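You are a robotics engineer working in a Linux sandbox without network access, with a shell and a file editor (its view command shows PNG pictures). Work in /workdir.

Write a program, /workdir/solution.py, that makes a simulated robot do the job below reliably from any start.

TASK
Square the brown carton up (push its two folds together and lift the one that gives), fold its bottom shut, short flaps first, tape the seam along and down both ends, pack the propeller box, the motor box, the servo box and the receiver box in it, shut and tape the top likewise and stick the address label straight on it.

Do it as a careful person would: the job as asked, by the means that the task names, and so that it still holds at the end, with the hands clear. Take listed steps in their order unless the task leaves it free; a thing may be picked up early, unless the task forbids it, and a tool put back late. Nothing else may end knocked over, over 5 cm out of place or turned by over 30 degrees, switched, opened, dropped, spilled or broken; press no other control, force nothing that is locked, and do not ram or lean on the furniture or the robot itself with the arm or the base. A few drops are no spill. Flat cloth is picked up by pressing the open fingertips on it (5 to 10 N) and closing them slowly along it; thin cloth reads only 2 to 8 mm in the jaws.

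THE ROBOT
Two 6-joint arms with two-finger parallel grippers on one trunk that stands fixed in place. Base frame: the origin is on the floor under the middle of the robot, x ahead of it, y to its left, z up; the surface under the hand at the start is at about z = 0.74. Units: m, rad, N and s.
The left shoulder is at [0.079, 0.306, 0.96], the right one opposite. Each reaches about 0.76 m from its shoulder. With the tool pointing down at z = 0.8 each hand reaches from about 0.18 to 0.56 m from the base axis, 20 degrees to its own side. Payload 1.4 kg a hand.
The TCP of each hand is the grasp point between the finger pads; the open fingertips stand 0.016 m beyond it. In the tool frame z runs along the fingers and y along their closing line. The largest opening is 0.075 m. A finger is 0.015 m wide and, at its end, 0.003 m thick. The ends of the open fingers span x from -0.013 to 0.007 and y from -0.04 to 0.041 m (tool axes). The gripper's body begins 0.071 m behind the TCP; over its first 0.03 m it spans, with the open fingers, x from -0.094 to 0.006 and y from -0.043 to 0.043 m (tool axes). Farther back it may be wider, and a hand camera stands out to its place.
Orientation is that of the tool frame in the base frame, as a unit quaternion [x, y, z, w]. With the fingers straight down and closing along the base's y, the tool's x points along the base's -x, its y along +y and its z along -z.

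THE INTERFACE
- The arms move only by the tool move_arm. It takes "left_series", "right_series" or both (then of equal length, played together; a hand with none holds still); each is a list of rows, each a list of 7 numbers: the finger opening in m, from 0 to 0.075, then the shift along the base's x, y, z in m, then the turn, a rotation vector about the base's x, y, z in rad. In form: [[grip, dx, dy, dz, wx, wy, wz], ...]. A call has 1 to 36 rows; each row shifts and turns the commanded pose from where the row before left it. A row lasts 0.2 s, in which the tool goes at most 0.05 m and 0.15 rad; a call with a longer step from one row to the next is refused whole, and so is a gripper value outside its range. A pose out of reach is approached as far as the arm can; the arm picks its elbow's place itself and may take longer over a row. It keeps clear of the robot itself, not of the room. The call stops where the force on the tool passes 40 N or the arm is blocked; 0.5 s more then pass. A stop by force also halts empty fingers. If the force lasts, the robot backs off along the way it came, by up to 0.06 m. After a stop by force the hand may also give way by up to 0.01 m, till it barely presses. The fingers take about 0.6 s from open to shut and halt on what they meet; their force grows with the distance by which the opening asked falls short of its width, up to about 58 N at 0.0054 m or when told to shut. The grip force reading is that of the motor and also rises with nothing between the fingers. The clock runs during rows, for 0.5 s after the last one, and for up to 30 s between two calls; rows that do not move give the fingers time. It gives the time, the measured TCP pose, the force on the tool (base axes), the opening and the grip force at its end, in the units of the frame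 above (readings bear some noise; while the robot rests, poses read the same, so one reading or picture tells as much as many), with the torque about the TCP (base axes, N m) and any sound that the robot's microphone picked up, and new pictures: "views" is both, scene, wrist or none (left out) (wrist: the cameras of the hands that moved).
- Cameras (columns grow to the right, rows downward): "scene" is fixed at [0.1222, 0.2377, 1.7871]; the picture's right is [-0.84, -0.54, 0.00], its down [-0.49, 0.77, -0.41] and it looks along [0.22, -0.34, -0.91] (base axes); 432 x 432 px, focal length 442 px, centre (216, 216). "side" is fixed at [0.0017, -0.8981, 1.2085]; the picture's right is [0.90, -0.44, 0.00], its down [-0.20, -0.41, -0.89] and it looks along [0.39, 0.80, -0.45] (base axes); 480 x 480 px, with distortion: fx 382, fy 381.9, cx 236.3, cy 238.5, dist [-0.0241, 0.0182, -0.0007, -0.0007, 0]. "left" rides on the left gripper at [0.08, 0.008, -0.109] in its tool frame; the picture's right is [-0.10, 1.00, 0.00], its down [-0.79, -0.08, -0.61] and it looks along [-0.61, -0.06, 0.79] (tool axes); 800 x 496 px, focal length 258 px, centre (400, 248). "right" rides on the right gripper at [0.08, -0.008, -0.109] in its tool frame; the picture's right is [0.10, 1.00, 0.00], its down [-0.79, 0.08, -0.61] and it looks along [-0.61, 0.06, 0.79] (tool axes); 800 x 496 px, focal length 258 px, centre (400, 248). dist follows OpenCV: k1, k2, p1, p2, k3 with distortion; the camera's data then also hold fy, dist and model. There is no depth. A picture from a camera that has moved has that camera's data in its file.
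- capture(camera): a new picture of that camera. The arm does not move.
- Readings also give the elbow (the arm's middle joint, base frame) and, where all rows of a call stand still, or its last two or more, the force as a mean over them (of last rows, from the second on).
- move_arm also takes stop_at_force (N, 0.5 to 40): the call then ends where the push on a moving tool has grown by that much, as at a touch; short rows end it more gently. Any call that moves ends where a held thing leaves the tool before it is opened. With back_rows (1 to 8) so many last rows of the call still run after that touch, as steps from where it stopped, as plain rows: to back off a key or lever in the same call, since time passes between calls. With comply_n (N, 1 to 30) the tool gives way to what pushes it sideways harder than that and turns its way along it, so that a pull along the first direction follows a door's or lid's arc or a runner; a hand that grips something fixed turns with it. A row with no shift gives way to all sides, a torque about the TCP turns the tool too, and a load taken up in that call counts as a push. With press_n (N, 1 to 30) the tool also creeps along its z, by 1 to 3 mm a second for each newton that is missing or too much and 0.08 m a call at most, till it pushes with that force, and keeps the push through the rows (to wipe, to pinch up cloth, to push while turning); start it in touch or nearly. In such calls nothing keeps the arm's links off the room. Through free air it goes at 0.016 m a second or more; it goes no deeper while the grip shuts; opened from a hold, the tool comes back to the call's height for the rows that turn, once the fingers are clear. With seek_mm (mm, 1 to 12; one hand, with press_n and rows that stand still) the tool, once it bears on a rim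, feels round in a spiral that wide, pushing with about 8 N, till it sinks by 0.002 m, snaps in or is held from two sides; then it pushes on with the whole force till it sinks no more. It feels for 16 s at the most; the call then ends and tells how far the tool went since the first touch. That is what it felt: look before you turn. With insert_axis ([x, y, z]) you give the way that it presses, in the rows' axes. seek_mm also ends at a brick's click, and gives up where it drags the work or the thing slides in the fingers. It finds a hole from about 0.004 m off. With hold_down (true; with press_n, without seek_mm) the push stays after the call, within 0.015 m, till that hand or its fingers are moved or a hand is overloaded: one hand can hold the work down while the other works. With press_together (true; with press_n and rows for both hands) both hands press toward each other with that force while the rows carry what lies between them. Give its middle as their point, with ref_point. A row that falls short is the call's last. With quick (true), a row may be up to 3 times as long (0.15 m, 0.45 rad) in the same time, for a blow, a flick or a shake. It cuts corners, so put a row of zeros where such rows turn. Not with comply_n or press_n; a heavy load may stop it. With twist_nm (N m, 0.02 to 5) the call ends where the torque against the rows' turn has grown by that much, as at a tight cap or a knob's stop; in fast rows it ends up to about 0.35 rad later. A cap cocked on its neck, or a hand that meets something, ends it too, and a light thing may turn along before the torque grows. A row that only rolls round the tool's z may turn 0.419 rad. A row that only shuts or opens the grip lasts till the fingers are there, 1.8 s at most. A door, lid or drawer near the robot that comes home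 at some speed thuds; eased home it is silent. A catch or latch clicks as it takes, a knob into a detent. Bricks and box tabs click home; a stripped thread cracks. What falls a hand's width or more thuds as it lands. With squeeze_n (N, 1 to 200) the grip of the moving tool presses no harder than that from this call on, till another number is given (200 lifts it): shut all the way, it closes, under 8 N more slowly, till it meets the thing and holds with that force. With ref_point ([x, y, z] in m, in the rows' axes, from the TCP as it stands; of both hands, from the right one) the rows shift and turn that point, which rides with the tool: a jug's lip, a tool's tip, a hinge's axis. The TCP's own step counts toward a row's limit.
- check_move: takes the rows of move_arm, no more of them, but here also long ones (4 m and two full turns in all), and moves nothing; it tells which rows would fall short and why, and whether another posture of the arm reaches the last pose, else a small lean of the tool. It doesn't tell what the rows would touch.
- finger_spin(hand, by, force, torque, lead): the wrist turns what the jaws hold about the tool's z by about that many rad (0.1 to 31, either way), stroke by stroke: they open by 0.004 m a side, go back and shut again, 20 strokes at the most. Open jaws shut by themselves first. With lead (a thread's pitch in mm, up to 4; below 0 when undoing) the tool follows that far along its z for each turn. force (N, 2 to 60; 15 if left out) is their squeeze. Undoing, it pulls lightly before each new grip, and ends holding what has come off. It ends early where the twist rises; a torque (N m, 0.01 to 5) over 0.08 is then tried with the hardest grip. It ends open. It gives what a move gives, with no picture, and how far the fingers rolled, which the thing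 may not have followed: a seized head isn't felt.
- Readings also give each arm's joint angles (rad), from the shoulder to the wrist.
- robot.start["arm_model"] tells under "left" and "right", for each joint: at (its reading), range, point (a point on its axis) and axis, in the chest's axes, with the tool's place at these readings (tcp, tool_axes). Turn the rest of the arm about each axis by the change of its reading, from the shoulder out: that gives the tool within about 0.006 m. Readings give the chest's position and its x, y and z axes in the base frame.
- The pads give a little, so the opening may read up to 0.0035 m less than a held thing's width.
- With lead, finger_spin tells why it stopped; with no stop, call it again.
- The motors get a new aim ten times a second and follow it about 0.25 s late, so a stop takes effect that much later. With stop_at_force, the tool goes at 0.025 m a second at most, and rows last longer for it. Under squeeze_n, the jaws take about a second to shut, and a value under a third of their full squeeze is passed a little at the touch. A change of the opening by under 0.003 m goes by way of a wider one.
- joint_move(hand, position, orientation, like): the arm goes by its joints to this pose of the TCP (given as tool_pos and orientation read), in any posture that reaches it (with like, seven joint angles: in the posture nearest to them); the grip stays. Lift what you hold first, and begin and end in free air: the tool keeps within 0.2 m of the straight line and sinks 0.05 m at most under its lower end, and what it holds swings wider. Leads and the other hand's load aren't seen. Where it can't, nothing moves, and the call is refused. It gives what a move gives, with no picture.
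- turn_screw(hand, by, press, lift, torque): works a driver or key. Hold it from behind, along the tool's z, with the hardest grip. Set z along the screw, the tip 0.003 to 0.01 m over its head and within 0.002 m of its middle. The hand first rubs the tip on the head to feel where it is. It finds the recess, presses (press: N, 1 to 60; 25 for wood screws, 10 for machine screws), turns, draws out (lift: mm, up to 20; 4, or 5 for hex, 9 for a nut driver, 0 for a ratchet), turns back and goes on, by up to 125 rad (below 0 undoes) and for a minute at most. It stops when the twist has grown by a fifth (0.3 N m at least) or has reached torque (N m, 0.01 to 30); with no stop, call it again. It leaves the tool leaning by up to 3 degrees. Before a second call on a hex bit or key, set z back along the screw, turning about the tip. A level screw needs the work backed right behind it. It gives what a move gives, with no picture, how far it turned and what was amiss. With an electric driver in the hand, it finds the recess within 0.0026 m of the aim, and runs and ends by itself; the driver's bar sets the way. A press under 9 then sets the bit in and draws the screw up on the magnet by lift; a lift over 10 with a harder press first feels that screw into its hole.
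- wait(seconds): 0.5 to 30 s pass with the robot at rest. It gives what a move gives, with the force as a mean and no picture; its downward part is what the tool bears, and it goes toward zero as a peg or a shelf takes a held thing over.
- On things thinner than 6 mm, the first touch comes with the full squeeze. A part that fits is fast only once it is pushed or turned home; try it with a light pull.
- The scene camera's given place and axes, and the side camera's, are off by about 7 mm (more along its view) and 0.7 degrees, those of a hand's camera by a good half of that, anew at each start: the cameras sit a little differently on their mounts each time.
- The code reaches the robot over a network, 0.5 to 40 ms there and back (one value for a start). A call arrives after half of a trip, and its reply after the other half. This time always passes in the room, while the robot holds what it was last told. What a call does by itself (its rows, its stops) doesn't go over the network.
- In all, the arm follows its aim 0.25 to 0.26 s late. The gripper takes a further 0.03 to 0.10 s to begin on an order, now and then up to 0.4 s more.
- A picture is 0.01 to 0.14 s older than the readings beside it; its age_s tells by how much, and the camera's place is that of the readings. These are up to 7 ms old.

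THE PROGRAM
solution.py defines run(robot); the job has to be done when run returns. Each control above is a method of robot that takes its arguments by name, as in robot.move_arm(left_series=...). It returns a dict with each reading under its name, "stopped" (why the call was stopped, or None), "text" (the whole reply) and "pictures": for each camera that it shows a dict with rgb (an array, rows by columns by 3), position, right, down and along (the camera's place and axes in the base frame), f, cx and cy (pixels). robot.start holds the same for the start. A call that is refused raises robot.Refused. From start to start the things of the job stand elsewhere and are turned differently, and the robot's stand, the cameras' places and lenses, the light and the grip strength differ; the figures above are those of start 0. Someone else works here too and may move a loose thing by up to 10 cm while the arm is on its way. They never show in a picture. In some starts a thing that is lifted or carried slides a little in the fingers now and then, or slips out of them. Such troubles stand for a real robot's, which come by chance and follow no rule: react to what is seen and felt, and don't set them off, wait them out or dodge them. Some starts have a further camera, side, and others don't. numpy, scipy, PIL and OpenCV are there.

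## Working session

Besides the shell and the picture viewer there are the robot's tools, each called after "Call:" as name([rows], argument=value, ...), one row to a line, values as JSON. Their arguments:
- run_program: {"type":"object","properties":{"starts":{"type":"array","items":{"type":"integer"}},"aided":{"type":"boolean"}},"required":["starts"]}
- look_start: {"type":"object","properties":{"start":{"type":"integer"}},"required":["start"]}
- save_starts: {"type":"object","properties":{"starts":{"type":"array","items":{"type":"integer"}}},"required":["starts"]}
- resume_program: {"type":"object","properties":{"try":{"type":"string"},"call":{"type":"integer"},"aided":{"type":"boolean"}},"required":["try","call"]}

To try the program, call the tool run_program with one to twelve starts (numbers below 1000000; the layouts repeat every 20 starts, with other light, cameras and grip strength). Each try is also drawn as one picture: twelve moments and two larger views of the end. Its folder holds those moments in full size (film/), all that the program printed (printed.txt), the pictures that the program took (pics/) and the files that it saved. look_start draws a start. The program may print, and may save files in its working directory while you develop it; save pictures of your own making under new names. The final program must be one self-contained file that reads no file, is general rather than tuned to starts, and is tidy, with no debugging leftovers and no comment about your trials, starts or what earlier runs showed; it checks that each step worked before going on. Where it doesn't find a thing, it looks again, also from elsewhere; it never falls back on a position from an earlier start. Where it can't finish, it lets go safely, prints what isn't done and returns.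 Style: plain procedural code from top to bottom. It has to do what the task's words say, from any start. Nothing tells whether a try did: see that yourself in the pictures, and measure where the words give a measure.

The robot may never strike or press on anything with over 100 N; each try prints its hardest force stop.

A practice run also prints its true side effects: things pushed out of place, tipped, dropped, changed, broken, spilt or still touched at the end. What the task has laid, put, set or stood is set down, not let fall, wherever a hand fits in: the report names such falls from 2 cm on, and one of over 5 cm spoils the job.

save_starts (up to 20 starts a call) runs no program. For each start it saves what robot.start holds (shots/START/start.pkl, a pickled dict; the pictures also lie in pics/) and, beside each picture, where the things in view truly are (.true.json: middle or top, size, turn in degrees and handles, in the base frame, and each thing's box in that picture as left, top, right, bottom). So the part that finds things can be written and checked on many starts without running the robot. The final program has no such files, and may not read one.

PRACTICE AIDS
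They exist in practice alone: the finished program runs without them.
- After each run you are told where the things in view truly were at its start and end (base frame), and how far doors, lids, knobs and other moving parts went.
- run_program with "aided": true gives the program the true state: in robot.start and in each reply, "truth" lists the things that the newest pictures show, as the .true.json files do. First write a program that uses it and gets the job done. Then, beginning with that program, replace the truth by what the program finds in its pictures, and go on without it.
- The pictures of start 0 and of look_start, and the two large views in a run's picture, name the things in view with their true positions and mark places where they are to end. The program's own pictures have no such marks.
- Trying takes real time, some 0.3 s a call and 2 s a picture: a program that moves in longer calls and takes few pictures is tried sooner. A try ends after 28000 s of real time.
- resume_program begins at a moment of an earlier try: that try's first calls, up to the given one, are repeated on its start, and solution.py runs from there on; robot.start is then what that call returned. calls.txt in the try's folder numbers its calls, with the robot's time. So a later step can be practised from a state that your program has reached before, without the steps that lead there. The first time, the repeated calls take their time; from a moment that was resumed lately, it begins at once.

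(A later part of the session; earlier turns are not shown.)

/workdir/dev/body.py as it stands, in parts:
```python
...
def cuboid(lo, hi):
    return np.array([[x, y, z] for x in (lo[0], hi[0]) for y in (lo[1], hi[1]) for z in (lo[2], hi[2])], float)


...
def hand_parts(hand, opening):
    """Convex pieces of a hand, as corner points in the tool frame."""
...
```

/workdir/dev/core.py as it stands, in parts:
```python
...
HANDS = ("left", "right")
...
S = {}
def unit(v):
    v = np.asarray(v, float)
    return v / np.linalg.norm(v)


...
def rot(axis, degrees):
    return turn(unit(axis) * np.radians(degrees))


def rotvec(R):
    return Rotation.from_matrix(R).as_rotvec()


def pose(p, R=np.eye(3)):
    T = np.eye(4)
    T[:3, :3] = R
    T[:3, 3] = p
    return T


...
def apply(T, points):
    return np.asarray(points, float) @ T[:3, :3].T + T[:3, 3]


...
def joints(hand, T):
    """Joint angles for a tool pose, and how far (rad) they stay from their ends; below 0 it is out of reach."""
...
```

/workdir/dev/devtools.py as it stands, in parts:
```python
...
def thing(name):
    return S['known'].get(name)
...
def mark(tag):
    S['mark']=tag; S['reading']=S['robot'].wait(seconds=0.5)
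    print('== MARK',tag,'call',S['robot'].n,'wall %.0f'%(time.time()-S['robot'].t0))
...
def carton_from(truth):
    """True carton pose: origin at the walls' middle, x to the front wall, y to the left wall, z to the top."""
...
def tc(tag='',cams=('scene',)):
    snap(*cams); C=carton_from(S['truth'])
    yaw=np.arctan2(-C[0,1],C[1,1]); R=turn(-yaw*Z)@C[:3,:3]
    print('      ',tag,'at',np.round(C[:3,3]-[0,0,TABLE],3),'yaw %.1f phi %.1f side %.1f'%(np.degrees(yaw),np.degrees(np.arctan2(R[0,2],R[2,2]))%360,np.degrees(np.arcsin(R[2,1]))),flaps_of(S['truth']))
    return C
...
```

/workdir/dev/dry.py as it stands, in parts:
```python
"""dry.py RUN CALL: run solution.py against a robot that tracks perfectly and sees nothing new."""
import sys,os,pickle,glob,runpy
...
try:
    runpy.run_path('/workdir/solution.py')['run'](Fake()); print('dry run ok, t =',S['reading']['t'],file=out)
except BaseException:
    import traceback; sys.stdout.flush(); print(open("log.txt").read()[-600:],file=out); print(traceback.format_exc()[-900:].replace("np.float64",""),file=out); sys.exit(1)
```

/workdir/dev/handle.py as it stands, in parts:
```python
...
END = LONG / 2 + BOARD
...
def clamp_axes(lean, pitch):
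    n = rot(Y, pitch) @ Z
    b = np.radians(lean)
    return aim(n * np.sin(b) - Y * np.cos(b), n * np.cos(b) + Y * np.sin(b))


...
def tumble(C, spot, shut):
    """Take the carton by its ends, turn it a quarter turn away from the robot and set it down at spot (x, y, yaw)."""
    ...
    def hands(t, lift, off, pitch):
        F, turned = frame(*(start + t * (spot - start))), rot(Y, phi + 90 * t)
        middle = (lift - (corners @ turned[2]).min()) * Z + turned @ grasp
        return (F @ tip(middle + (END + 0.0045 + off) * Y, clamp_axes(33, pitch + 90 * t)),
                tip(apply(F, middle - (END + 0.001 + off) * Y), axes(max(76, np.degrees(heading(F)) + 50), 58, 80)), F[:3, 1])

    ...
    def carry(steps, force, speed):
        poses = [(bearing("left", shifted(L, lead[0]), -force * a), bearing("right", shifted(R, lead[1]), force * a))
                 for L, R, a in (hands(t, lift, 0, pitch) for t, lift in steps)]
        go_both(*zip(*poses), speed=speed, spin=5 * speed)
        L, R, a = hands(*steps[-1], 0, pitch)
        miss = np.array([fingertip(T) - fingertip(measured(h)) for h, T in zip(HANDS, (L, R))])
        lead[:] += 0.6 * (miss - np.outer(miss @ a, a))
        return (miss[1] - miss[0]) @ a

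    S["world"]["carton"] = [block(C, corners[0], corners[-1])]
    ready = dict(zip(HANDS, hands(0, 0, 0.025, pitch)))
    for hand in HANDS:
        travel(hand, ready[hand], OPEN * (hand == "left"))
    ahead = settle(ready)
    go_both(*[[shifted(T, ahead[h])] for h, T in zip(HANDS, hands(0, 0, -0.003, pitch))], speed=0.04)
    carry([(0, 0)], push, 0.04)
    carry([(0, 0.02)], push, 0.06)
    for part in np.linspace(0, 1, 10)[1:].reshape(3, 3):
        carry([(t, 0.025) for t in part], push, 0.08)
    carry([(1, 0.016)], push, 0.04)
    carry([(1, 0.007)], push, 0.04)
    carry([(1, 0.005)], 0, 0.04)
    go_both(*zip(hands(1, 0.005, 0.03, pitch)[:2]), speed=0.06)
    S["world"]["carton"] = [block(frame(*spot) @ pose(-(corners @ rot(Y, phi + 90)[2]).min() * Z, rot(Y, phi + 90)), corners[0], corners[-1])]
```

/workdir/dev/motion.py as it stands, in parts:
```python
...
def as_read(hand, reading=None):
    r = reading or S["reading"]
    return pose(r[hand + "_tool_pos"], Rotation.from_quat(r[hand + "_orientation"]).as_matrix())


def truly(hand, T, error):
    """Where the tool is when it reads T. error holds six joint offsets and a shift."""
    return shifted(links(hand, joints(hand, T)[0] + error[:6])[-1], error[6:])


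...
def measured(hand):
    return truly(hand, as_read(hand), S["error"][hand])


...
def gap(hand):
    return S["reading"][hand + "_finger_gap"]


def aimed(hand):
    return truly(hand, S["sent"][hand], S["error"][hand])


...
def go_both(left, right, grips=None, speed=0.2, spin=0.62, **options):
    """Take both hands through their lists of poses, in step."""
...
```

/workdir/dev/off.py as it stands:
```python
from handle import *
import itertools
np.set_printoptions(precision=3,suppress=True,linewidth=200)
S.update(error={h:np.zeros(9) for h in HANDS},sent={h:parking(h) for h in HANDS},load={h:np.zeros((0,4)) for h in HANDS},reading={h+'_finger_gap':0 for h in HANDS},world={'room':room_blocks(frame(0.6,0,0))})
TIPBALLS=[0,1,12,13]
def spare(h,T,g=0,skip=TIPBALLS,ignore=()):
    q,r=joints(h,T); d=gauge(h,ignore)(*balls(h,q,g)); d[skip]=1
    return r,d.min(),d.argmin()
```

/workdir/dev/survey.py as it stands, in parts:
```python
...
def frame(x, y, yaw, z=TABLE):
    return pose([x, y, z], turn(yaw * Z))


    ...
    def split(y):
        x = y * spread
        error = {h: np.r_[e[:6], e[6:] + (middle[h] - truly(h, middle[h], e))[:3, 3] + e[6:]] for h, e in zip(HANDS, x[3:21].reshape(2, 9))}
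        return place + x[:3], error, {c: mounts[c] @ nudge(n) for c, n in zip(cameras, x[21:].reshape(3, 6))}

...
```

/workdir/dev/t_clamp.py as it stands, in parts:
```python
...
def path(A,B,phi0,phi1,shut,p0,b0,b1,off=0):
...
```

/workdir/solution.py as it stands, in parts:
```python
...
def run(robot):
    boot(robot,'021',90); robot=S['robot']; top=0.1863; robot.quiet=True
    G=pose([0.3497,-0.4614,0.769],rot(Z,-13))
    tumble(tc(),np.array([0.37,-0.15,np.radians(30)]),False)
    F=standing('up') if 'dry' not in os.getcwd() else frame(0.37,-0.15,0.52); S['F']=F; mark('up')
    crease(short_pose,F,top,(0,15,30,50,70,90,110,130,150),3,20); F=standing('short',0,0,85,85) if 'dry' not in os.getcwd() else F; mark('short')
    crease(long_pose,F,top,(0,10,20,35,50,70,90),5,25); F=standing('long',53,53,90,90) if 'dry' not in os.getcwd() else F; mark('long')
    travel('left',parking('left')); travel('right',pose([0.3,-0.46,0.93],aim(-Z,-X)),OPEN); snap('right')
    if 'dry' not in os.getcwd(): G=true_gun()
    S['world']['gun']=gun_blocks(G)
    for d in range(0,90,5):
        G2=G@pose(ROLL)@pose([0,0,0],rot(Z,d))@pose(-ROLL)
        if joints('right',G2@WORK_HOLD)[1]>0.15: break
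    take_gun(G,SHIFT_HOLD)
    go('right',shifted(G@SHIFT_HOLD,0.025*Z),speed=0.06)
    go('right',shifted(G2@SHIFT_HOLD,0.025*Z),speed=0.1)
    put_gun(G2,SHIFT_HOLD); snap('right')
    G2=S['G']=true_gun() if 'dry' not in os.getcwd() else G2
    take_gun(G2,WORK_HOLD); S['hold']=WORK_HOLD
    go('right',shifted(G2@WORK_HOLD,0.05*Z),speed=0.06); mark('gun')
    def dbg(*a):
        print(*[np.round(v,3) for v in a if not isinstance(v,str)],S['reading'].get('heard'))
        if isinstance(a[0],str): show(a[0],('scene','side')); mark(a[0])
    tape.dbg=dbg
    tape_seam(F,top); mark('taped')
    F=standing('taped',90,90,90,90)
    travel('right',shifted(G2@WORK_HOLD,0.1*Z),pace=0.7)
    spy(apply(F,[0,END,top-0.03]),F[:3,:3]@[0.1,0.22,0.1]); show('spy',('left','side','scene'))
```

View /workdir/tmp/m.png

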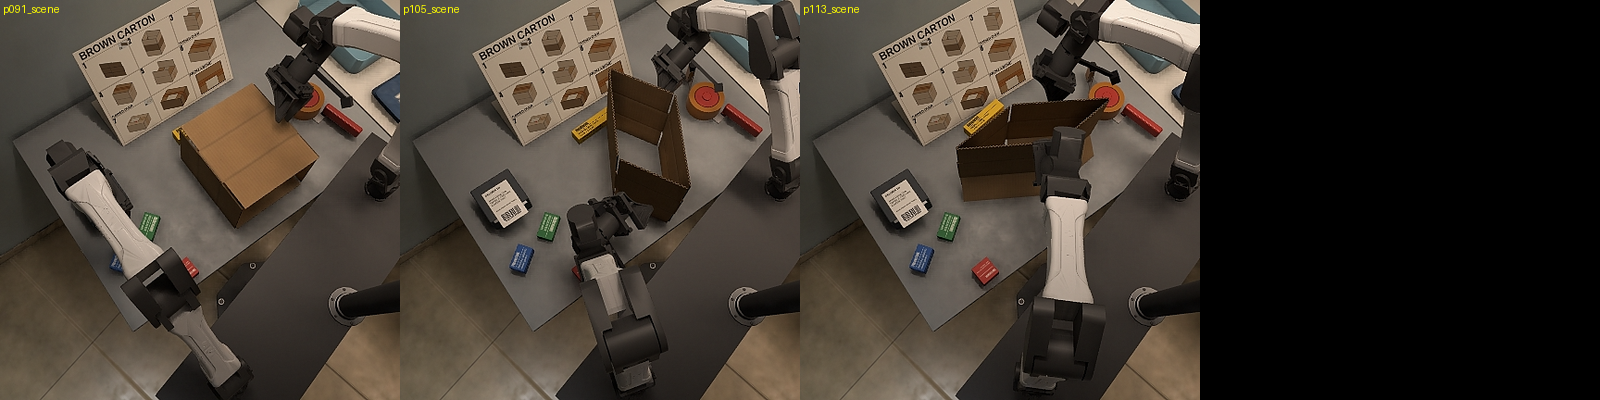

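```bash
cd /workdir; cat > dev/t_log.py <<'EOF'
import sys,pickle,glob
sys.path.insert(0,'/workdir/dev')
from devtools import *
run=sys.argv[1]; lo,hi=int(sys.argv[2]),int(sys.argv[3])
with open(sorted(glob.glob(f'/workdir/runs/{run}*'))[0]+'/log.pkl','rb') as f:
    while True:
        try: n,name,kw,e,s=pickle.load(f)
        except EOFError: break
        if not lo<=n<=hi or name=='capture': continue
        out=f"#{n} {name[:4]} t={e['t']} "
        for h in HANDS:
            T=truly(h,as_read(h,e),s['error'][h]); A=truly(h,s['sent'][h],s['error'][h])
            out+=f"{h[0].upper()} tip={np.round(apply(T,[-0.0025,0,0.016])*1e3).astype(int)} e={np.round((T[:3,3]-A[:3,3])*1000).astype(int)} F={np.round(e[h+'_force']).astype(int)} "
        print(out,e.get('stopped') or '',e.get('heard') or '')
EOF
python3 dev/t_log.py 044 90 106; echo; python3 dev/t_log.py 031 90 115
```

```text
#90 star t=125.6 L tip=[455 199 940] e=[ 1 -1  0] F=[0 0 1] R tip=[ 354 -242  948] e=[-3 -3 -5] F=[ 1  0 -2]   
#92 move t=129.6 L tip=[417   0 818] e=[ -2   4 -10] F=[ 3  0 -3] R tip=[ 354 -242  948] e=[-3 -3 -4] F=[ 1  0 -1]   
#93 move t=132.4 L tip=[420  -3 824] e=[ 1  2 -5] F=[ 1 -1 -2] R tip=[ 342 -304  825] e=[-7 -5 -2] F=[0 0 1]   
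#94 move t=133.1 L tip=[419  -5 827] e=[ 1  2 -6] F=[ 2  0 -3] R tip=[ 350 -298  829] e=[-6 -5 -2] F=[-2  1  2]   
#95 move t=134.5 L tip=[413 -29 831] e=[ 1  4 -2] F=[-3  8  5] R tip=[ 358 -273  828] e=[-5 -6 -2] F=[ 0 -8  2]   
#96 move t=135.6 L tip=[412 -33 832] e=[ 9 11 -9] F=[1 8 2] R tip=[ 356 -276  828] e=[  0 -12 -11] F=[-2 -4  1]   
#97 move t=136.6 L tip=[412 -34 846] e=[  9  11 -13] F=[ 0  7 -3] R tip=[ 354 -276  845] e=[ -1 -12 -15] F=[-1 -6 -2]   
#98 move t=138.9 L tip=[380 -33 915] e=[  1  10 -13] F=[ 0  8 -2] R tip=[ 379 -280  907] e=[  3 -16 -17] F=[ 0 -8 -2]   
#99 move t=141.5 L tip=[343 -32 925] e=[ -8  10 -16] F=[ 0  6 -1] R tip=[ 404 -273  928] e=[  5 -16 -15] F=[ 0 -6 -1]   
#100 move t=143.9 L tip=[313 -44 906] e=[-9  3 -6] F=[-2  4  1] R tip=[ 421 -247  918] e=[ 1 -4  2] F=[ 0 -3  3]   
#101 move t=145.1 L tip=[315 -47 899] e=[-6  1 -1] F=[-1  3  2] R tip=[ 420 -244  900] e=[-2 -2  3] F=[ 0 -1  3]   
#102 move t=146.0 L tip=[315 -48 885] e=[-5  2 -3] F=[0 2 1] R tip=[ 422 -244  885] e=[-2 -4  2] F=[ 1 -2  2]   
#103 move t=147.6 L tip=[304 -44 873] e=[ 5 -1  3] F=[0 1 1] R tip=[ 439 -256  868] e=[-3 -2  0] F=[-4  2  0]   
#104 move t=148.7 L tip=[296 -15 881] e=[ 4 -2  0] F=[ 1 -1 -2] R tip=[ 448 -286  880] e=[ 1 -2 -1] F=[-3  2  0]   
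#106 wait t=149.8 L tip=[295 -15 881] e=[ 4 -2 -1] F=[ 1 -2 -3] R tip=[ 446 -286  881] e=[-1 -2  0] F=[-2  2  1]   

#90 star t=125.6 L tip=[455 199 940] e=[ 1 -1  0] F=[0 0 1] R tip=[ 354 -242  948] e=[-3 -3 -5] F=[ 1  0 -2]   
#91 move t=127.9 L tip=[275 417 964] e=[ 0 -3  0] F=[3 2 0] R tip=[ 273 -500  962] e=[-2  0 -3] F=[ 2 -1  2]   
#93 move t=132.4 L tip=[420  -3 825] e=[ 0  2 -4] F=[-1  1  2] R tip=[ 273 -501  962] e=[-2 -1 -3] F=[ 1 -1  0]   
#94 move t=134.6 L tip=[420  -3 826] e=[ 0  1 -3] F=[0 1 2] R tip=[ 342 -305  825] e=[-7 -6 -3] F=[0 0 0]   
#95 move t=135.3 L tip=[419  -5 828] e=[ 1  1 -3] F=[0 0 2] R tip=[ 351 -298  828] e=[-6 -5 -3] F=[-2  1  1]   
#96 move t=136.9 L tip=[419 -29 832] e=[6 5 1] F=[-1  9  3] R tip=[ 358 -271  829] e=[-5 -5 -2] F=[ 0 -7  2]   
#97 move t=138.0 L tip=[413 -33 832] e=[13 11 -6] F=[2 7 2] R tip=[ 355 -275  829] e=[  0 -12 -11] F=[-2 -4  2]   
#99 move t=139.0 L tip=[412 -33 848] e=[13 11 -8] F=[ 3  6 -3] R tip=[ 354 -275  845] e=[ -1 -11 -14] F=[-1 -6 -2]   
#101 move t=141.5 L tip=[386 -29 914] e=[  5   9 -11] F=[ 1  7 -4] R tip=[ 370 -276  906] e=[  1 -15 -16] F=[ 0 -8 -2]   
#103 move t=143.9 L tip=[365 -23 929] e=[  2  11 -11] F=[-5  8 -2] R tip=[ 389 -270  928] e=[  4 -15 -14] F=[-1 -6 -1]   
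#105 move t=146.6 L tip=[330 -21 897] e=[ -8   8 -11] F=[-2  8  1] R tip=[ 404 -260  902] e=[  5 -15 -13] F=[-1 -6 -1]   
#107 move t=147.6 L tip=[331 -21 891] e=[ -9   7 -10] F=[-3  8  2] R tip=[ 407 -259  893] e=[  5 -15 -13] F=[ 2 -7  0]   
#109 move t=148.6 L tip=[330 -22 884] e=[ -9   7 -10] F=[-3  8  2] R tip=[ 407 -259  884] e=[  5 -15 -12] F=[ 1 -8  1]   
#111 move t=149.9 L tip=[329 -18 877] e=[ 2  0 -1] F=[-1  1  1] R tip=[ 412 -261  881] e=[-4 -4 -2] F=[-2  0  0]   
#113 move t=151.1 L tip=[326   8 880] e=[ 4 -2 -1] F=[ 2 -2 -2] R tip=[ 418 -290  880] e=[ 0 -3 -1] F=[-2  1  0]   
#115 wait t=152.2 L tip=[324   8 880] e=[ 3 -2 -2] F=[ 3 -2 -2] R tip=[ 416 -290  880] e=[-1 -2 -1] F=[-3  2  1]   
```

View /workdir/runs/044_start2/film.png

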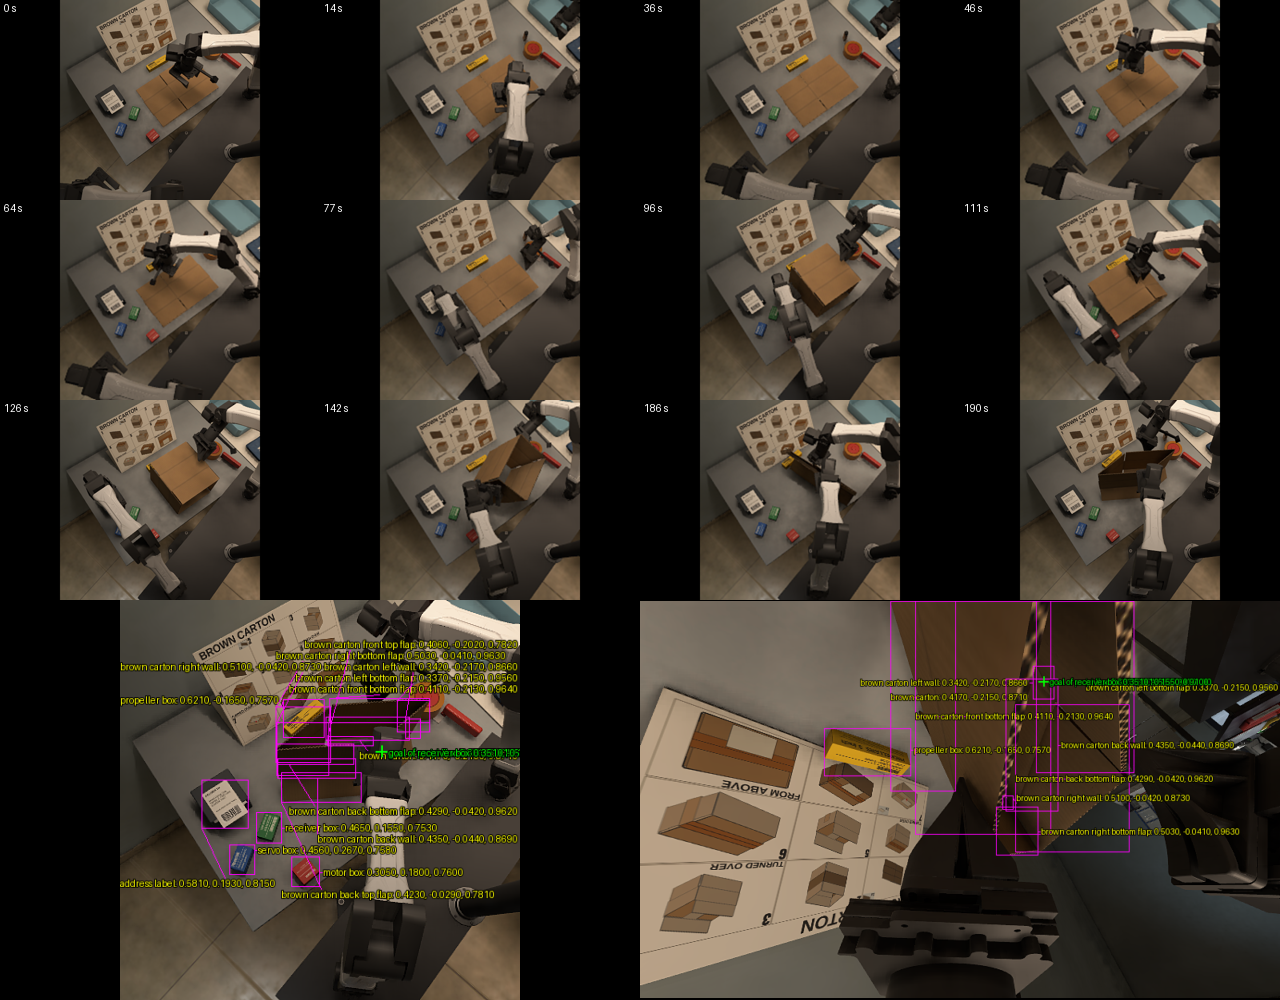

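```bash
cd /workdir; ls runs/044_start2/film; python3 -c "
import cv2,glob
f=sorted(glob.glob('runs/044_start2/film/*'))
im=[cv2.imread(x) for x in f if '09' in x.split('/')[-1] or '10' in x.split('/')[-1]]
print([i.shape for i in im])
cv2.imwrite('tmp/m.png',cv2.resize(im[0],None,fx=2,fy=2,interpolation=cv2.INTER_CUBIC))"
```

```text
00_0s.png
01_14s.png
02_36s.png
03_46s.png
04_64s.png
05_77s.png
06_96s.png
07_111s.png
08_126s.png
09_142s.png
10_186s.png
11_190s.png
[(400, 640, 3), (400, 640, 3)]
```

View /workdir/tmp/m.png

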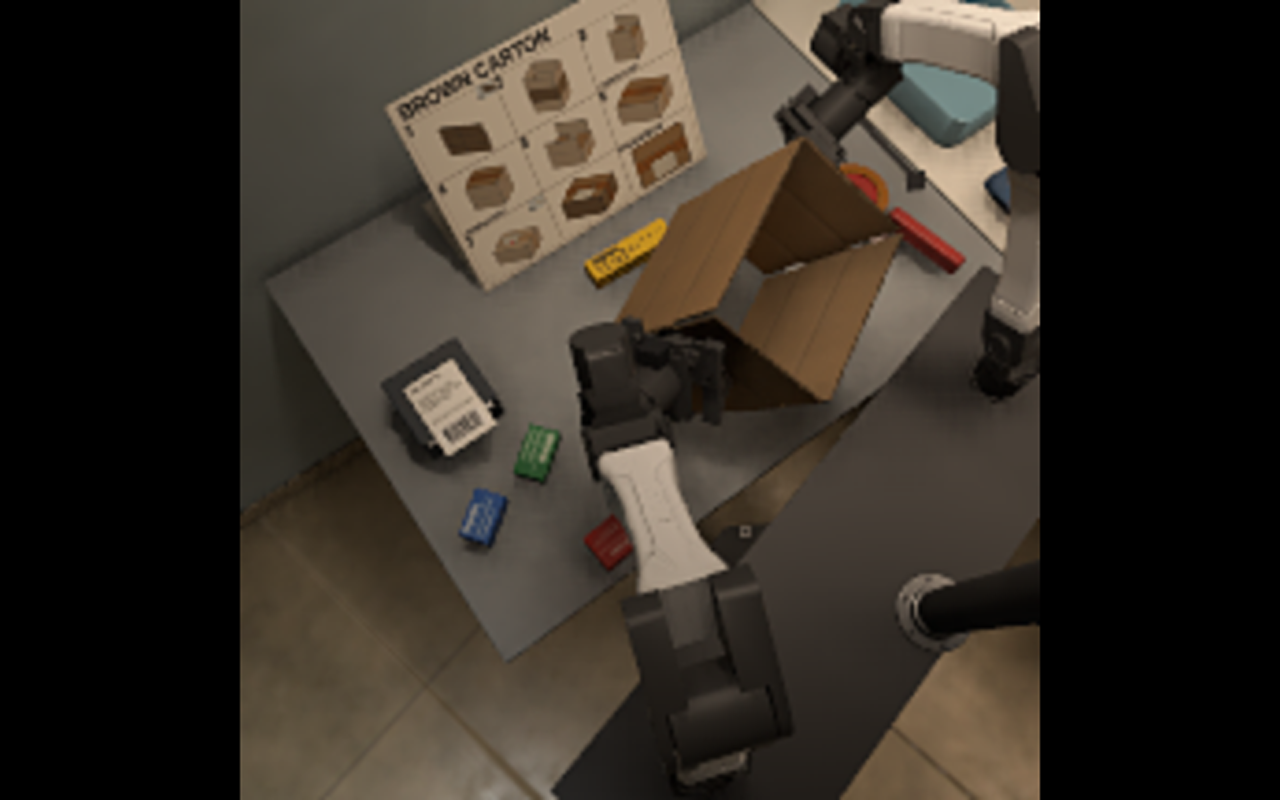

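```bash
cd /workdir; cat dev/t_tum.py dev/t_hold.py dev/t_lay.py; cat > tmp/a.py <<'EOF'
import sys; sys.path.insert(0,'/workdir/dev')
from handle import *
np.set_printoptions(precision=2,suppress=True,linewidth=200)
corners = cuboid((-0.0885, -END, -0.136), (0.0885, END, 0.136))
for yaw in (0,10,18,30):
    start=np.array([0.384,-0.153,np.radians(-13.4)]); spot=np.array([0.37,-0.15,np.radians(yaw)])
    def L(t,p):
        F, turned = frame(*(start + t * (spot - start))), rot(Y, 90 + 90 * t)
        middle = (0.02 - (corners @ turned[2]).min()) * Z
        return F @ tip(middle + (END + 0.0045) * Y, clamp_axes(33, p + 90 * t))
    print(yaw,{p:round(min(joints('left',L(t,p))[1] for t in (0,.3,.6,1)),2) for p in range(75,155,10)})
EOF
python3 tmp/a.py | sed 's/np.float64//g'; python3 dev/t_lay.py
```

```text
import os; os.environ['OPENBLAS_NUM_THREADS']='1'
from off import *
from handle import clamp_axes
def case(start,spot,phi,shut,lean=33,az=76,rl=58,roll=80):
    start,spot=(np.array([a[0],a[1],np.radians(a[2])]) for a in (start,spot))
    corners = cuboid((-0.0885, -END, -0.0545 if shut else -0.136), (0.0885, END, 0.136))
    grasp=0.01*Z if shut else 0*Z
    def hands(t,lift,pitch):
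        F, turned = frame(*(start + t * (spot - start))), rot(Y, phi + 90 * t)
        middle = (lift - (corners @ turned[2]).min()) * Z + turned @ grasp
        return F @ tip(middle + (END + 0.0045) * Y, clamp_axes(lean, pitch + 90 * t)), tip(apply(F, middle - (END + 0.001) * Y), axes(az, rl, roll)), F@pose(middle-turned@grasp,turned)
    pitch = max(range(105, 155, 5), key=lambda p: min(joints("left", hands(t, 0.02, p)[0])[1] for t in (0, 0.3, 0.6, 1)))
    out=[]
    for t,lift in [(0,0),(0.3,0.025),(0.6,0.025),(1,0.025),(1,0)]:
        L,R,C=hands(t,lift,pitch)
        S['world']={'room':room_blocks(frame(0.6,0,0))}
        a=spare('left',L,0.075,ignore=('right',)); b=spare('right',R,0,ignore=('left',))
        P=apply(inv(C),np.vstack(arm_parts('right',R,0)[1:8:2]+arm_parts('right',R,0)[4:8]))
        cp=apply(inv(C),corners@C[:3,:3].T+C[:3,3])
        out.append((a[0],a[1],b[0],b[1],(-END-P[:,1]).min(),cuboid(*corners[[0,-1]]).__matmul__(C[0,:3]).min()+C[0,3]-0.158))
    return pitch,np.array(out).min(0)
if __name__=='__main__':
  print('pitch, left room, left clear, right room, right clear, right-wall clear, carton-beam')
  for spot in ((0.37,-0.14,18),(0.37,-0.14,33),(0.37,-0.2,33),(0.41,-0.17,33),(0.41,-0.2,33),(0.39,-0.11,33)):
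    print(spot,*[case(a,spot,phi,sh) for a,phi,sh in (((0.38,-0.16,-13),90,0),(spot,180,1),(spot,270,1))])
  for az,rl,roll in ((76,58,80),(85,58,80),(90,58,80),(85,65,80),(85,58,60),(85,58,100),(95,50,80)):
    print(az,rl,roll,*[case(s,s,180,1,33,az,rl,roll)[1][2:5] for s in ((0.37,-0.14,33),(0.37,-0.2,33),(0.41,-0.2,33))])
import os; os.environ['OMP_NUM_THREADS']='1'; os.environ['OPENBLAS_NUM_THREADS']='1'
import sys; sys.path.insert(0,'/workdir/dev')
from tape import *
from multiprocessing import Pool
np.set_printoptions(precision=3,suppress=True,linewidth=200)
S['load']={'left':np.zeros((0,4)),'right':np.c_[apply(inv(WORK_HOLD),GUN_BALLS[:,:3]),GUN_BALLS[:,3]]}
r=0.012
def job(a):
    x,y,psi,top=a; F=frame(x,y,np.radians(psi)); up=top+BOARD; rng=np.random.default_rng(0)
    a0=25 if top>0.15 else 32
    stroke=[(0.09,up+r,a0),(END,up+r,a0),(END+r,up-0.06,a0)]
    qs=[joints('right',gun_at(F,*s)@WORK_HOLD) for s in stroke]
    bs=[balls('right',q,0.022) for q,_ in qs]; c,rad=np.vstack([b[0] for b in bs]),np.concatenate([b[1] for b in bs])
    first=min(joints('right',gun_at(F,*s)@WORK_HOLD)[1] for s in [(-END-0.04,up-0.06,115),(-END-r,up,105),(-0.1,up+r,80),(0,up+r,70)])
    def score(p):
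        T=F@tip([p[0],p[1],up+0.004],axes(*p[2:])); q,room=joints('left',T)
        if room<-0.05: return room
        P,rr=balls('left',q,0.0)
        return min((np.linalg.norm(P[:,None]-c,axis=2)-rad-rr[:,None]).min(),room*0.3,(P[24:,2]-rr[24:]).min()-TABLE-up+0.01)
    lo,hi=np.array([0.02,-0.04,-180,0,-120]),np.array([0.06,0.07,-60,55,120])
    out=[]
    for best in sorted([rng.uniform(lo,hi) for _ in range(300)],key=score)[-3:]:
        b=score(best)
        for i in range(250):
            p=np.clip(best+rng.normal(0,rng.uniform(0.01,0.1),5)*(hi-lo),lo,hi); s=score(p)
            if s>b: best,b=p,s
        out.append((b,best))
    b,best=max(out,key=lambda o:o[0])
    flaps=[min(joints(h,f(h,F,top,t))[1] for t in ts) for f,ts in ((short_pose,(0,45,90,150)),(long_pose,(0,45,90))) for h in HANDS]
    return f"{a} hold {b:.3f} {best} gun {first:.2f} {min(m for _,m in qs):.2f} flaps {np.array(flaps).round(2)}"
if __name__=='__main__':
    jobs=[(x,y,psi,top) for top in (0.1863,0.1045) for x,y in ((0.35,-0.2),(0.35,-0.14),(0.39,-0.17)) for psi in (18,26,34,42)]
    with Pool(2) as p:
        for l in p.imap(job,jobs): print(l)
import json,glob,pickle,numpy as np
from survey import *
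LAY={}
for n in range(20):
    th={}
    for f in glob.glob(f'/workdir/shots/{n}/pics/*.true.json'):
        for t in json.load(open(f))['things']: th[t['name']]=t
    c=th['brown carton']; yaw=np.radians(c['yaw']+90); o=apply(frame(*c['centre'][:2],yaw),[0,-0.085,0]); K=frame(*o[:2],yaw)
    LAY[n]=(K,th)
if __name__=='__main__':
  for n,(K,th) in LAY.items():
    yaw=np.degrees(np.arctan2(K[1,0],K[0,0]))
    s=f'{n:2d} K {K[0,3]:.3f} {K[1,3]:.3f} {yaw:4.0f} |'
    for k in('motor box','servo box','receiver box','propeller box','address label','red tape gun'):
        if k in th:
            p=apply(inv(K),th[k]['centre']); s+=f" {k[:3]} {p[0]*1e3:4.0f} {p[1]*1e3:4.0f} {(th[k]['yaw']-yaw+180)%360-180:4.0f}|"
        else: s+=' '+k[:3]+' '*15+'|'
    print(s)
0 {75: (-0.58), 85: (-0.42), 95: (-0.22), 105: (0.02), 115: (0.29), 125: (0.44), 135: (0.36), 145: (0.29)}
10 {75: (-0.58), 85: (-0.42), 95: (-0.22), 105: (0.02), 115: (0.29), 125: (0.51), 135: (0.41), 145: (0.31)}
18 {75: (-0.58), 85: (-0.42), 95: (-0.22), 105: (0.02), 115: (0.29), 125: (0.57), 135: (0.51), 145: (0.4)}
30 {75: (-0.58), 85: (-0.42), 95: (-0.22), 105: (0.02), 115: (0.29), 125: (0.57), 135: (0.67), 145: (0.63)}
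 0 K 0.332 -0.271  -13 | mot -136  246  -55| ser  -67  402  -78| rec   26  300  172| pro  200    1  -92| add  123  351  -90| red               |
 1 K 0.332 -0.071  -13 | mot -136  408  -83| ser   -4  259  -16| rec  -13  348  -67| pro  200    1  -92| add  123  351  -90| red   36 -341   10|
 2 K 0.382 -0.121  -13 | mot -143  276   95| ser  -15  395  -53| rec   19  287  128| pro  200    1  -92| add  123  351  -90| red               |
 3 K 0.439 -0.170  -19 | mot -168  284  107| ser -105  392 -159| rec  -51  270   58| pro  192   19  -86| add  129  326  -62| red               |
 4 K 0.297 -0.222   -8 | mot  -28  279  -97| ser   49  276  -95| rec  -17  412  -83| pro  210   86 -104| add  207  338 -108| red               |
 5 K 0.336 -0.197   -1 | mot  -10  260 -107| ser   57  441   -5| rec   74  321  102| pro  192  -15 -104| add  209  377 -119| red               |
 6 K 0.453 -0.179   -9 | mot  -49  308   21| ser -135  433  -89| rec  -29  419  158| pro  178   -8  -96| add  140  333  -83| red    1 -275  -16|
 7 K 0.332 -0.171  -13 | mot   26  271   77| ser -142  377   26| rec    9  421   69| pro  200    1  -92| add  123  351  -90| red               |
 8 K 0.338 -0.140   -9 | mot  -25  288   12| ser  -86  400  -54| rec   25  383   97| pro  189 -119   84| add  158  322  -62| red               |
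 9 K 0.332 -0.221  -13 | mot -110  364  -79| ser   -3  405  177| rec   15  315  -22| pro  200    1  -92| add  123  351  -90| red               |
10 K 0.396 -0.180  -18 | mot -123  270   26| ser -115  412  147| rec   -5  311  140| pro  183   23  -87| add  125  372 -112| red   46 -285    2|
11 K 0.308 -0.128  -17 | mot -163  276  -91| ser -106  366   84| rec  -45  273  101| pro  172   14  -88| add   95  393 -104| red               |
12 K 0.458 -0.183  -12 | mot -154  236  104| ser -132  420 -102| rec  -49  270 -157| pro  172    4  -93| add   95  319  -68| red               |
13 K 0.341 -0.180  -18 | mot  -81  309   88| ser   48  295   87| rec -109  411  145| pro  202  -25  -87| add  134  418  -95| red               |
14 K 0.363 -0.288   -5 | mot  -57  278  -84| ser -109  408   63| rec   46  365  -47| pro  166  -13 -100| add  207  286  -94| red               |
15 K 0.363 -0.050   -3 | mot  172  372 -171| ser   67  332  -96| rec  -59  291  159| pro  213  -82 -103| add  269  294  -92| red  -28 -297   -4|
16 K 0.257 -0.232   -3 | mot    6  299  -79| ser   88  335 -104| rec   -6  403  -15| pro  192  -58 -104| add  245  339 -104| red               |
17 K 0.382 -0.221  -13 | mot    3  427 -123| ser -146  424   93| rec  -53  279    7| pro  200    1  -92| add  123  351  -90| red               |
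18 K 0.317 -0.201    5 | mot  -19  275  127| ser  138  407 -104| rec   89  280  -23| pro  197   46  -89| add  244  292 -135| red   -4 -276   -2|
19 K 0.382 -0.221  -13 | mot -113  251 -131| ser -148  403 -115| rec   17  426   99| pro  200    1  -92| add  123  351  -90| red               |
```

```bash
cd /workdir; python3 - <<'EOF'
s=open('dev/handle.py').read()
s=s.replace('''        F, turned = frame(*(start + t * (spot - start))), rot(Y, phi + 90 * t)
        middle''','''        yaw = np.interp(t, [-1, 0, 1, 2], [start[2], min(start[2], 0.12), min(spot[2], 0.12), spot[2]])
        t = np.clip(t, 0, 1)
        F, turned = frame(*(start + t * (spot - start))[:2], yaw), rot(Y, phi + 90 * t)
        middle''')
s=s.replace('''for t in (0, 0.3, 0.6, 1)))''','''for t in (-1, 0, 0.5, 1, 2)))''')
s=s.replace("range(105, 155, 5)","range(105, 130, 5)")
s=s.replace("hands(0, 0, 0.025, pitch)","hands(-1, 0, 0.025, pitch)").replace("hands(0, 0, -0.003, pitch)","hands(-1, 0, -0.003, pitch)")
s=s.replace('''    carry([(0, 0)], push, 0.04)
    carry([(0, 0.02)], push, 0.06)
''','''    carry([(-1, 0)], push, 0.04)
    carry([(-1, 0.02), (-0.5, 0.02), (0, 0.02)], push, 0.06)
''')
s=s.replace('''    carry([(1, 0.016)], push, 0.04)
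    carry([(1, 0.007)], push, 0.04)
    carry([(1, 0.005)], 0, 0.04)
    go_both(*zip(hands(1, 0.005, 0.03, pitch)[:2]), speed=0.06)''','''    carry([(1.5, 0.02), (2, 0.016)], push, 0.04)
    carry([(2, 0.007)], push, 0.04)
    carry([(2, 0.005)], 0, 0.04)
    go_both(*zip(hands(2, 0.005, 0.03, pitch)[:2]), speed=0.06)''')
s=s.replace('''        return (miss[1] - miss[0]) @ a''','''        S.get("dbg", lambda *a: 0)(steps[-1], miss)
        return (miss[1] - miss[0]) @ a''')
open('dev/handle.py','w').write(s)
s=open('solution.py').read()
s=s.replace("    tumble(tc()","    S['dbg']=None; del S['dbg']\n    import handle\n    tumble(tc()")
open('solution.py','w').write(s)
EOF
python3 - <<'EOF'
s=open('/workdir/dev/handle.py').read()
s=s.replace('S.get("dbg", lambda *a: 0)(steps[-1], miss)','DBG[0](steps[-1], miss)')
open('/workdir/dev/handle.py','w').write(s)
s=open('/workdir/dev/core.py').read()
s=s.replace('S = {}\n','S = {}\nDBG = [lambda *a: 0]\n')
open('/workdir/dev/core.py','w').write(s)
s=open('/workdir/solution.py').read()
s=s.replace("    S['dbg']=None; del S['dbg']\n    import handle\n","    DBG[0]=lambda a,m: tc(f'{np.round(a,2)} {np.round(m*1e3).astype(int).tolist()}')\n")
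s=s.replace("mark('up')\n","mark('up')\n    assert 'dry' in os.getcwd() or abs(thing('brown carton left wall')['now']-90)<7\n")
open('/workdir/solution.py','w').write(s)
EOF
python3 dev/dry.py 021 90 | tail -4
```

```text
  File "/workdir/dev/plan.py", line 90, in travel
    raise Trouble(f"the {hand} hand finds no free way")
motion.Trouble: the left hand finds no free way
```

Call:
resume_program(try="021_start2", call=90, aided=true)

```text
start 2: the program crashed; ended at 154 s after 25 calls; force stops 0; side effects: none; picture: runs/045_start2/film.png
truly, at the start (base frame, m): brown carton middle [0.401, -0.038, 0.742], turned -103.0 degrees; propeller box middle [0.577, -0.165, 0.757], turned -105.0 degrees; brown carton inside top [0.357, -0.029, 0.828], turned -103.0 degrees; motor box middle [0.305, 0.18, 0.76], turned 82.0 degrees; servo box middle [0.456, 0.267, 0.758], turned -66.0 degrees; receiver box middle [0.465, 0.155, 0.753], turned 115.0 degrees; address label middle [0.581, 0.193, 0.815], turned -103.0 degrees; brown carton back bottom flap middle [0.272, -0.184, 0.752], turned to 0.0 degrees (shut 90.0, open 0.0); brown carton back wall middle [0.364, -0.204, 0.752], turned to 178.0 degrees (shut 90.0, open 0.0); brown carton front bottom flap middle [0.309, -0.018, 0.742], turned to 0.0 degrees (shut 90.0, open 0.0); brown carton right bottom flap middle [0.268, -0.219, 0.745], turned to -0.0 degrees (shut 90.0, open 0.0); brown carton left bottom flap middle [0.321, 0.016, 0.749], turned to 0.0 degrees (shut 90.0, open 0.0); brown carton right wall middle [0.356, -0.239, 0.745], turned to 2.0 degrees (shut 90.0, open 0.0); brown carton left wall middle [0.409, -0.004, 0.749], turned to 2.0 degrees (shut 90.0, open 0.0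); brown carton back top flap middle [0.455, -0.225, 0.752], turned to 0.0 degrees (shut 90.0, open 0.0); brown carton front top flap middle [0.493, -0.059, 0.742], turned to 0.0 degrees (shut 90.0, open 0.0)
truly, at the end (base frame, m): brown carton middle [0.316, -0.171, 0.876], turned -39.0 degrees; propeller box middle [0.582, -0.166, 0.757], turned -102.0 degrees; brown carton inside top [0.371, -0.104, 0.921], turned -39.0 degrees; motor box middle [0.305, 0.18, 0.76], turned 82.0 degrees; servo box middle [0.456, 0.267, 0.758], turned -66.0 degrees; receiver box middle [0.465, 0.155, 0.753], turned 115.0 degrees; address label middle [0.581, 0.193, 0.815], turned -103.0 degrees; brown carton left wall middle [0.3, -0.054, 0.876], turned to 65.1 degrees (shut 90.0, open 0.0); brown carton left bottom flap middle [0.3, -0.054, 0.966], turned to -0.0 degrees (shut 90.0, open 0.0); brown carton right wall middle [0.488, -0.21, 0.876], turned to 65.1 degrees (shut 90.0, open 0.0); brown carton left top flap middle [0.3, -0.054, 0.787], turned to -0.0 degrees (shut 90.0, open 0.0); brown carton right bottom flap middle [0.487, -0.21, 0.966], turned to -0.0 degrees (shut 90.0, open 0.0); brown carton right top flap middle [0.487, -0.21, 0.787], turned to 0.0 degrees (shut 90.0, open 0.0); brown carton front bottom flap middle [0.316, -0.17, 0.97], turned to 0.6 degrees (shut 90.0, open 0.0); brown carton front top flap middle [0.316, -0.171, 0.783], turned to 0.0 degrees (shut 90.0, open 0.0); brown carton back wall middle [0.471, -0.094, 0.876], turned to 114.9 degrees (shut 90.0, open 0.0)
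truly, parts that move: brown carton back bottom flap turns from 90 (shut) to 0 (open) degrees: 0 at the start, 0 to 0 on the way, 0 at the end; brown carton back wall turns from 90 (shut) to 0 (open) degrees: 178 at the start, 89.5 to 178 on the way, 114.9 at the end; brown carton front bottom flap turns from 90 (shut) to 0 (open) degrees: 0 at the start, 0 to 0.6 on the way, 0.6 at the end; brown carton right bottom flap turns from 90 (shut) to 0 (open) degrees: -0 at the start, -0 to -0 on the way, -0 at the end; brown carton left bottom flap turns from 90 (shut) to 0 (open) degrees: 0 at the start, 0 to 0 on the way, -0 at the end; brown carton right wall turns from 90 (shut) to 0 (open) degrees: 2 at the start, 2 to 90.5 on the way, 65.1 at the end; brown carton left wall turns from 90 (shut) to 0 (open) degrees: 2 at the start, 2 to 90.5 on the way, 65.1 at the end; brown carton back top flap turns from 90 (shut) to 0 (open) degrees: 0 at the start, 0 to 0 on the way, 0 at the end
Traceback (most recent call last):
  File "solution.py", line 12, in run
    assert 'dry' in os.getcwd() or abs(thing('brown carton left wall')['now']-90)<7
           ^^^^^^^^^^^^^^^^^^^^^^^^^^^^^^^^^^^^^^^^^^^^^^^^^^^^^^^^^^^^^^^^^^^^^^^^
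AssertionError
```

```bash
cd /workdir; dev/V 5 380 all
```

```text
resumed; off by [array([0. , 0.4, 0.1]), array([-0.1,  0.1,  0. ])]
        at [ 0.384 -0.153  0.089] yaw -13.4 phi 90.0 side 0.4 
       [-1  0] [[-1, 5, -7], [1, 1, 1]] at [ 0.385 -0.153  0.089] yaw -13.4 phi 90.0 side 0.0 
       [0.   0.02] [[4, 5, 4], [2, 0, 3]] at [ 0.381 -0.153  0.102] yaw -12.8 phi 91.3 side -1.5 BW=94 LW=86 RW=86
       [0.33 0.02] [[-1, 8, -3], [2, 2, 2]] at [ 0.376 -0.154  0.165] yaw -6.1 phi 119.3 side -0.3 BW=93 LW=87 RW=87
       [0.67 0.02] [[-4, 7, -3], [1, 3, -1]] at [ 0.371 -0.153  0.184] yaw 0.6 phi 148.2 side 0.9 BW=93 LW=87 RW=87
       [1.   0.02] [[-1, 4, 3], [4, 2, -2]] at [ 0.36  -0.15   0.157] yaw 7.0 phi 178.8 side 0.9 BW=93 LW=87 RW=87
       [2.   0.02] [[-9, 9, -11], [10, -5, -7]] at [ 0.388 -0.131  0.149] yaw 40.6 phi 177.9 side 6.3 BW=115 LW=65 RW=65
       [2.   0.01] [[-9, 11, -8], [10, -9, -8]] at [ 0.391 -0.128  0.143] yaw 43.5 phi 178.9 side 3.2 BW=117 LW=63 RW=63
       [2. 0.] [[3, 4, 11], [-7, 0, 6]] at [ 0.39  -0.128  0.136] yaw 44.8 phi 180.1 side -0.0 BW=115 LW=65 RW=65
       up at [ 0.39  -0.128  0.136] yaw 44.8 phi 180.1 side -0.0 BW=115 LW=65 RW=65
== MARK up call 115 wall 43
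(1900, 760)
```

View /workdir/tmp/m.png

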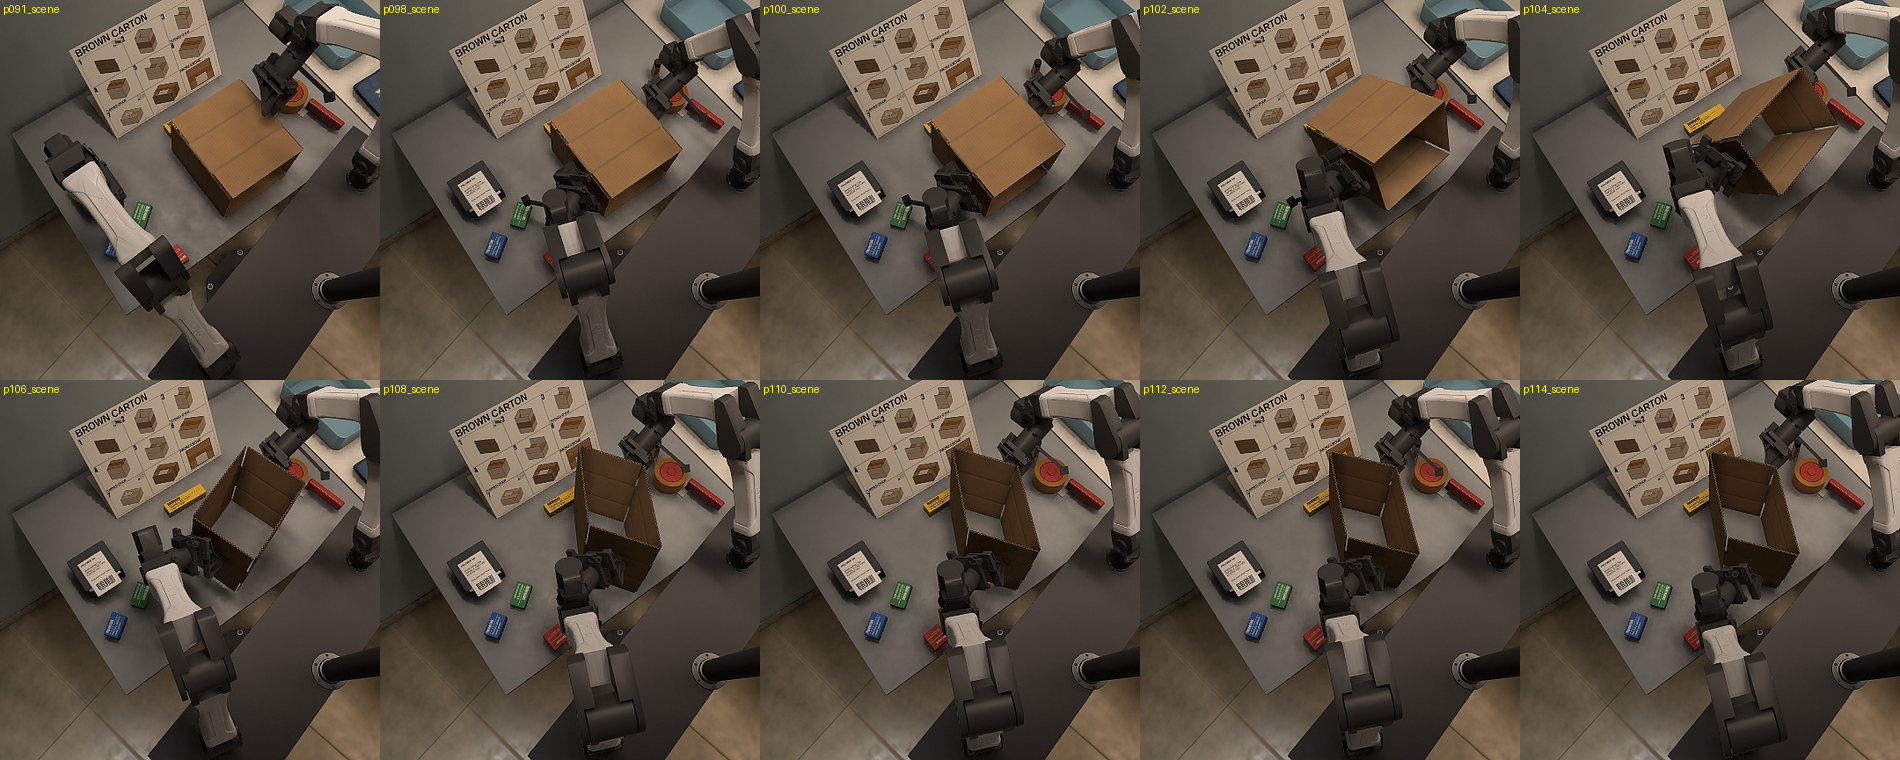

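```bash
cd /workdir; python3 - <<'EOF'
s=open('dev/handle.py').read()
s=s.replace('''    carry([(1.5, 0.02), (2, 0.016)], push, 0.04)
''','''    for t in (1.2, 1.4, 1.6, 1.8, 2):
        carry([(t, 0.016)], push, 0.04)
''')
open('dev/handle.py','w').write(s)
EOF
cat >> dev/devtools.py <<'EOF'
def on_walls():
    """The hands' parts in the frames of the true end walls: along the wall, out of it, up."""
    T={t['name']:t for t in S['known'].values()}; C=carton_from(S['truth']); out=''
    names={t['name'] for t in S['truth']}
    for h,s in (('left',1),('right',-1)):
        w=T[f'brown carton {h} wall']; a=np.radians(w['now'])
        L,R=(np.array(T[f'brown carton {k} wall']['centre']) for k in ('left','right'))
        f,b=np.array(T['brown carton']['centre']),np.array(T['brown carton back wall']['centre'])
        x=unit(b-f); z=unit(np.cross(x,L-R)); W=pose(w['centre'],np.column_stack([x,s*np.cross(z,x),z]))
        M=measured(h); g=gap(h)/2
        loc=lambda p:(apply(M,p)-W[:3,3])@W[:3,:3]
        from body import hand_parts
        P=loc(np.vstack(hand_parts(h,gap(h))[1:4:2]+hand_parts(h,gap(h))[4:])); P=P[(abs(P[:,0])<0.1)&(abs(P[:,2])<0.14)]
        out+=f" {h[0]} tips {np.round(loc([[-0.0025,y,0.016] for y in ((-g,g) if h=='left' else (0,))])*1e3).astype(int).tolist()} body {np.round(P[P[:,1].argmin()]*1e3).astype(int) if len(P) else ''} aerr {np.degrees(rotvec(M[:3,:3]@aimed(h)[:3,:3].T)).round(1)}"
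    print('           ',out)
EOF
cp solution.py tmp/sol_30.py; python3 - <<'EOF'
s=open('/workdir/solution.py').read()
s=s.replace("DBG[0]=lambda a,m: tc(f'{np.round(a,2)} {np.round(m*1e3).astype(int).tolist()}')","DBG[0]=lambda a,m: (tc(f'{np.round(a,2)} {np.round(m*1e3).astype(int).tolist()}'),on_walls())")
s=s[:s.index("    assert")]
open('/workdir/solution.py','w').write(s)
EOF
python3 dev/dry.py 021 90 | tail -4
```

```text
dry run ok, t = 152.0
```

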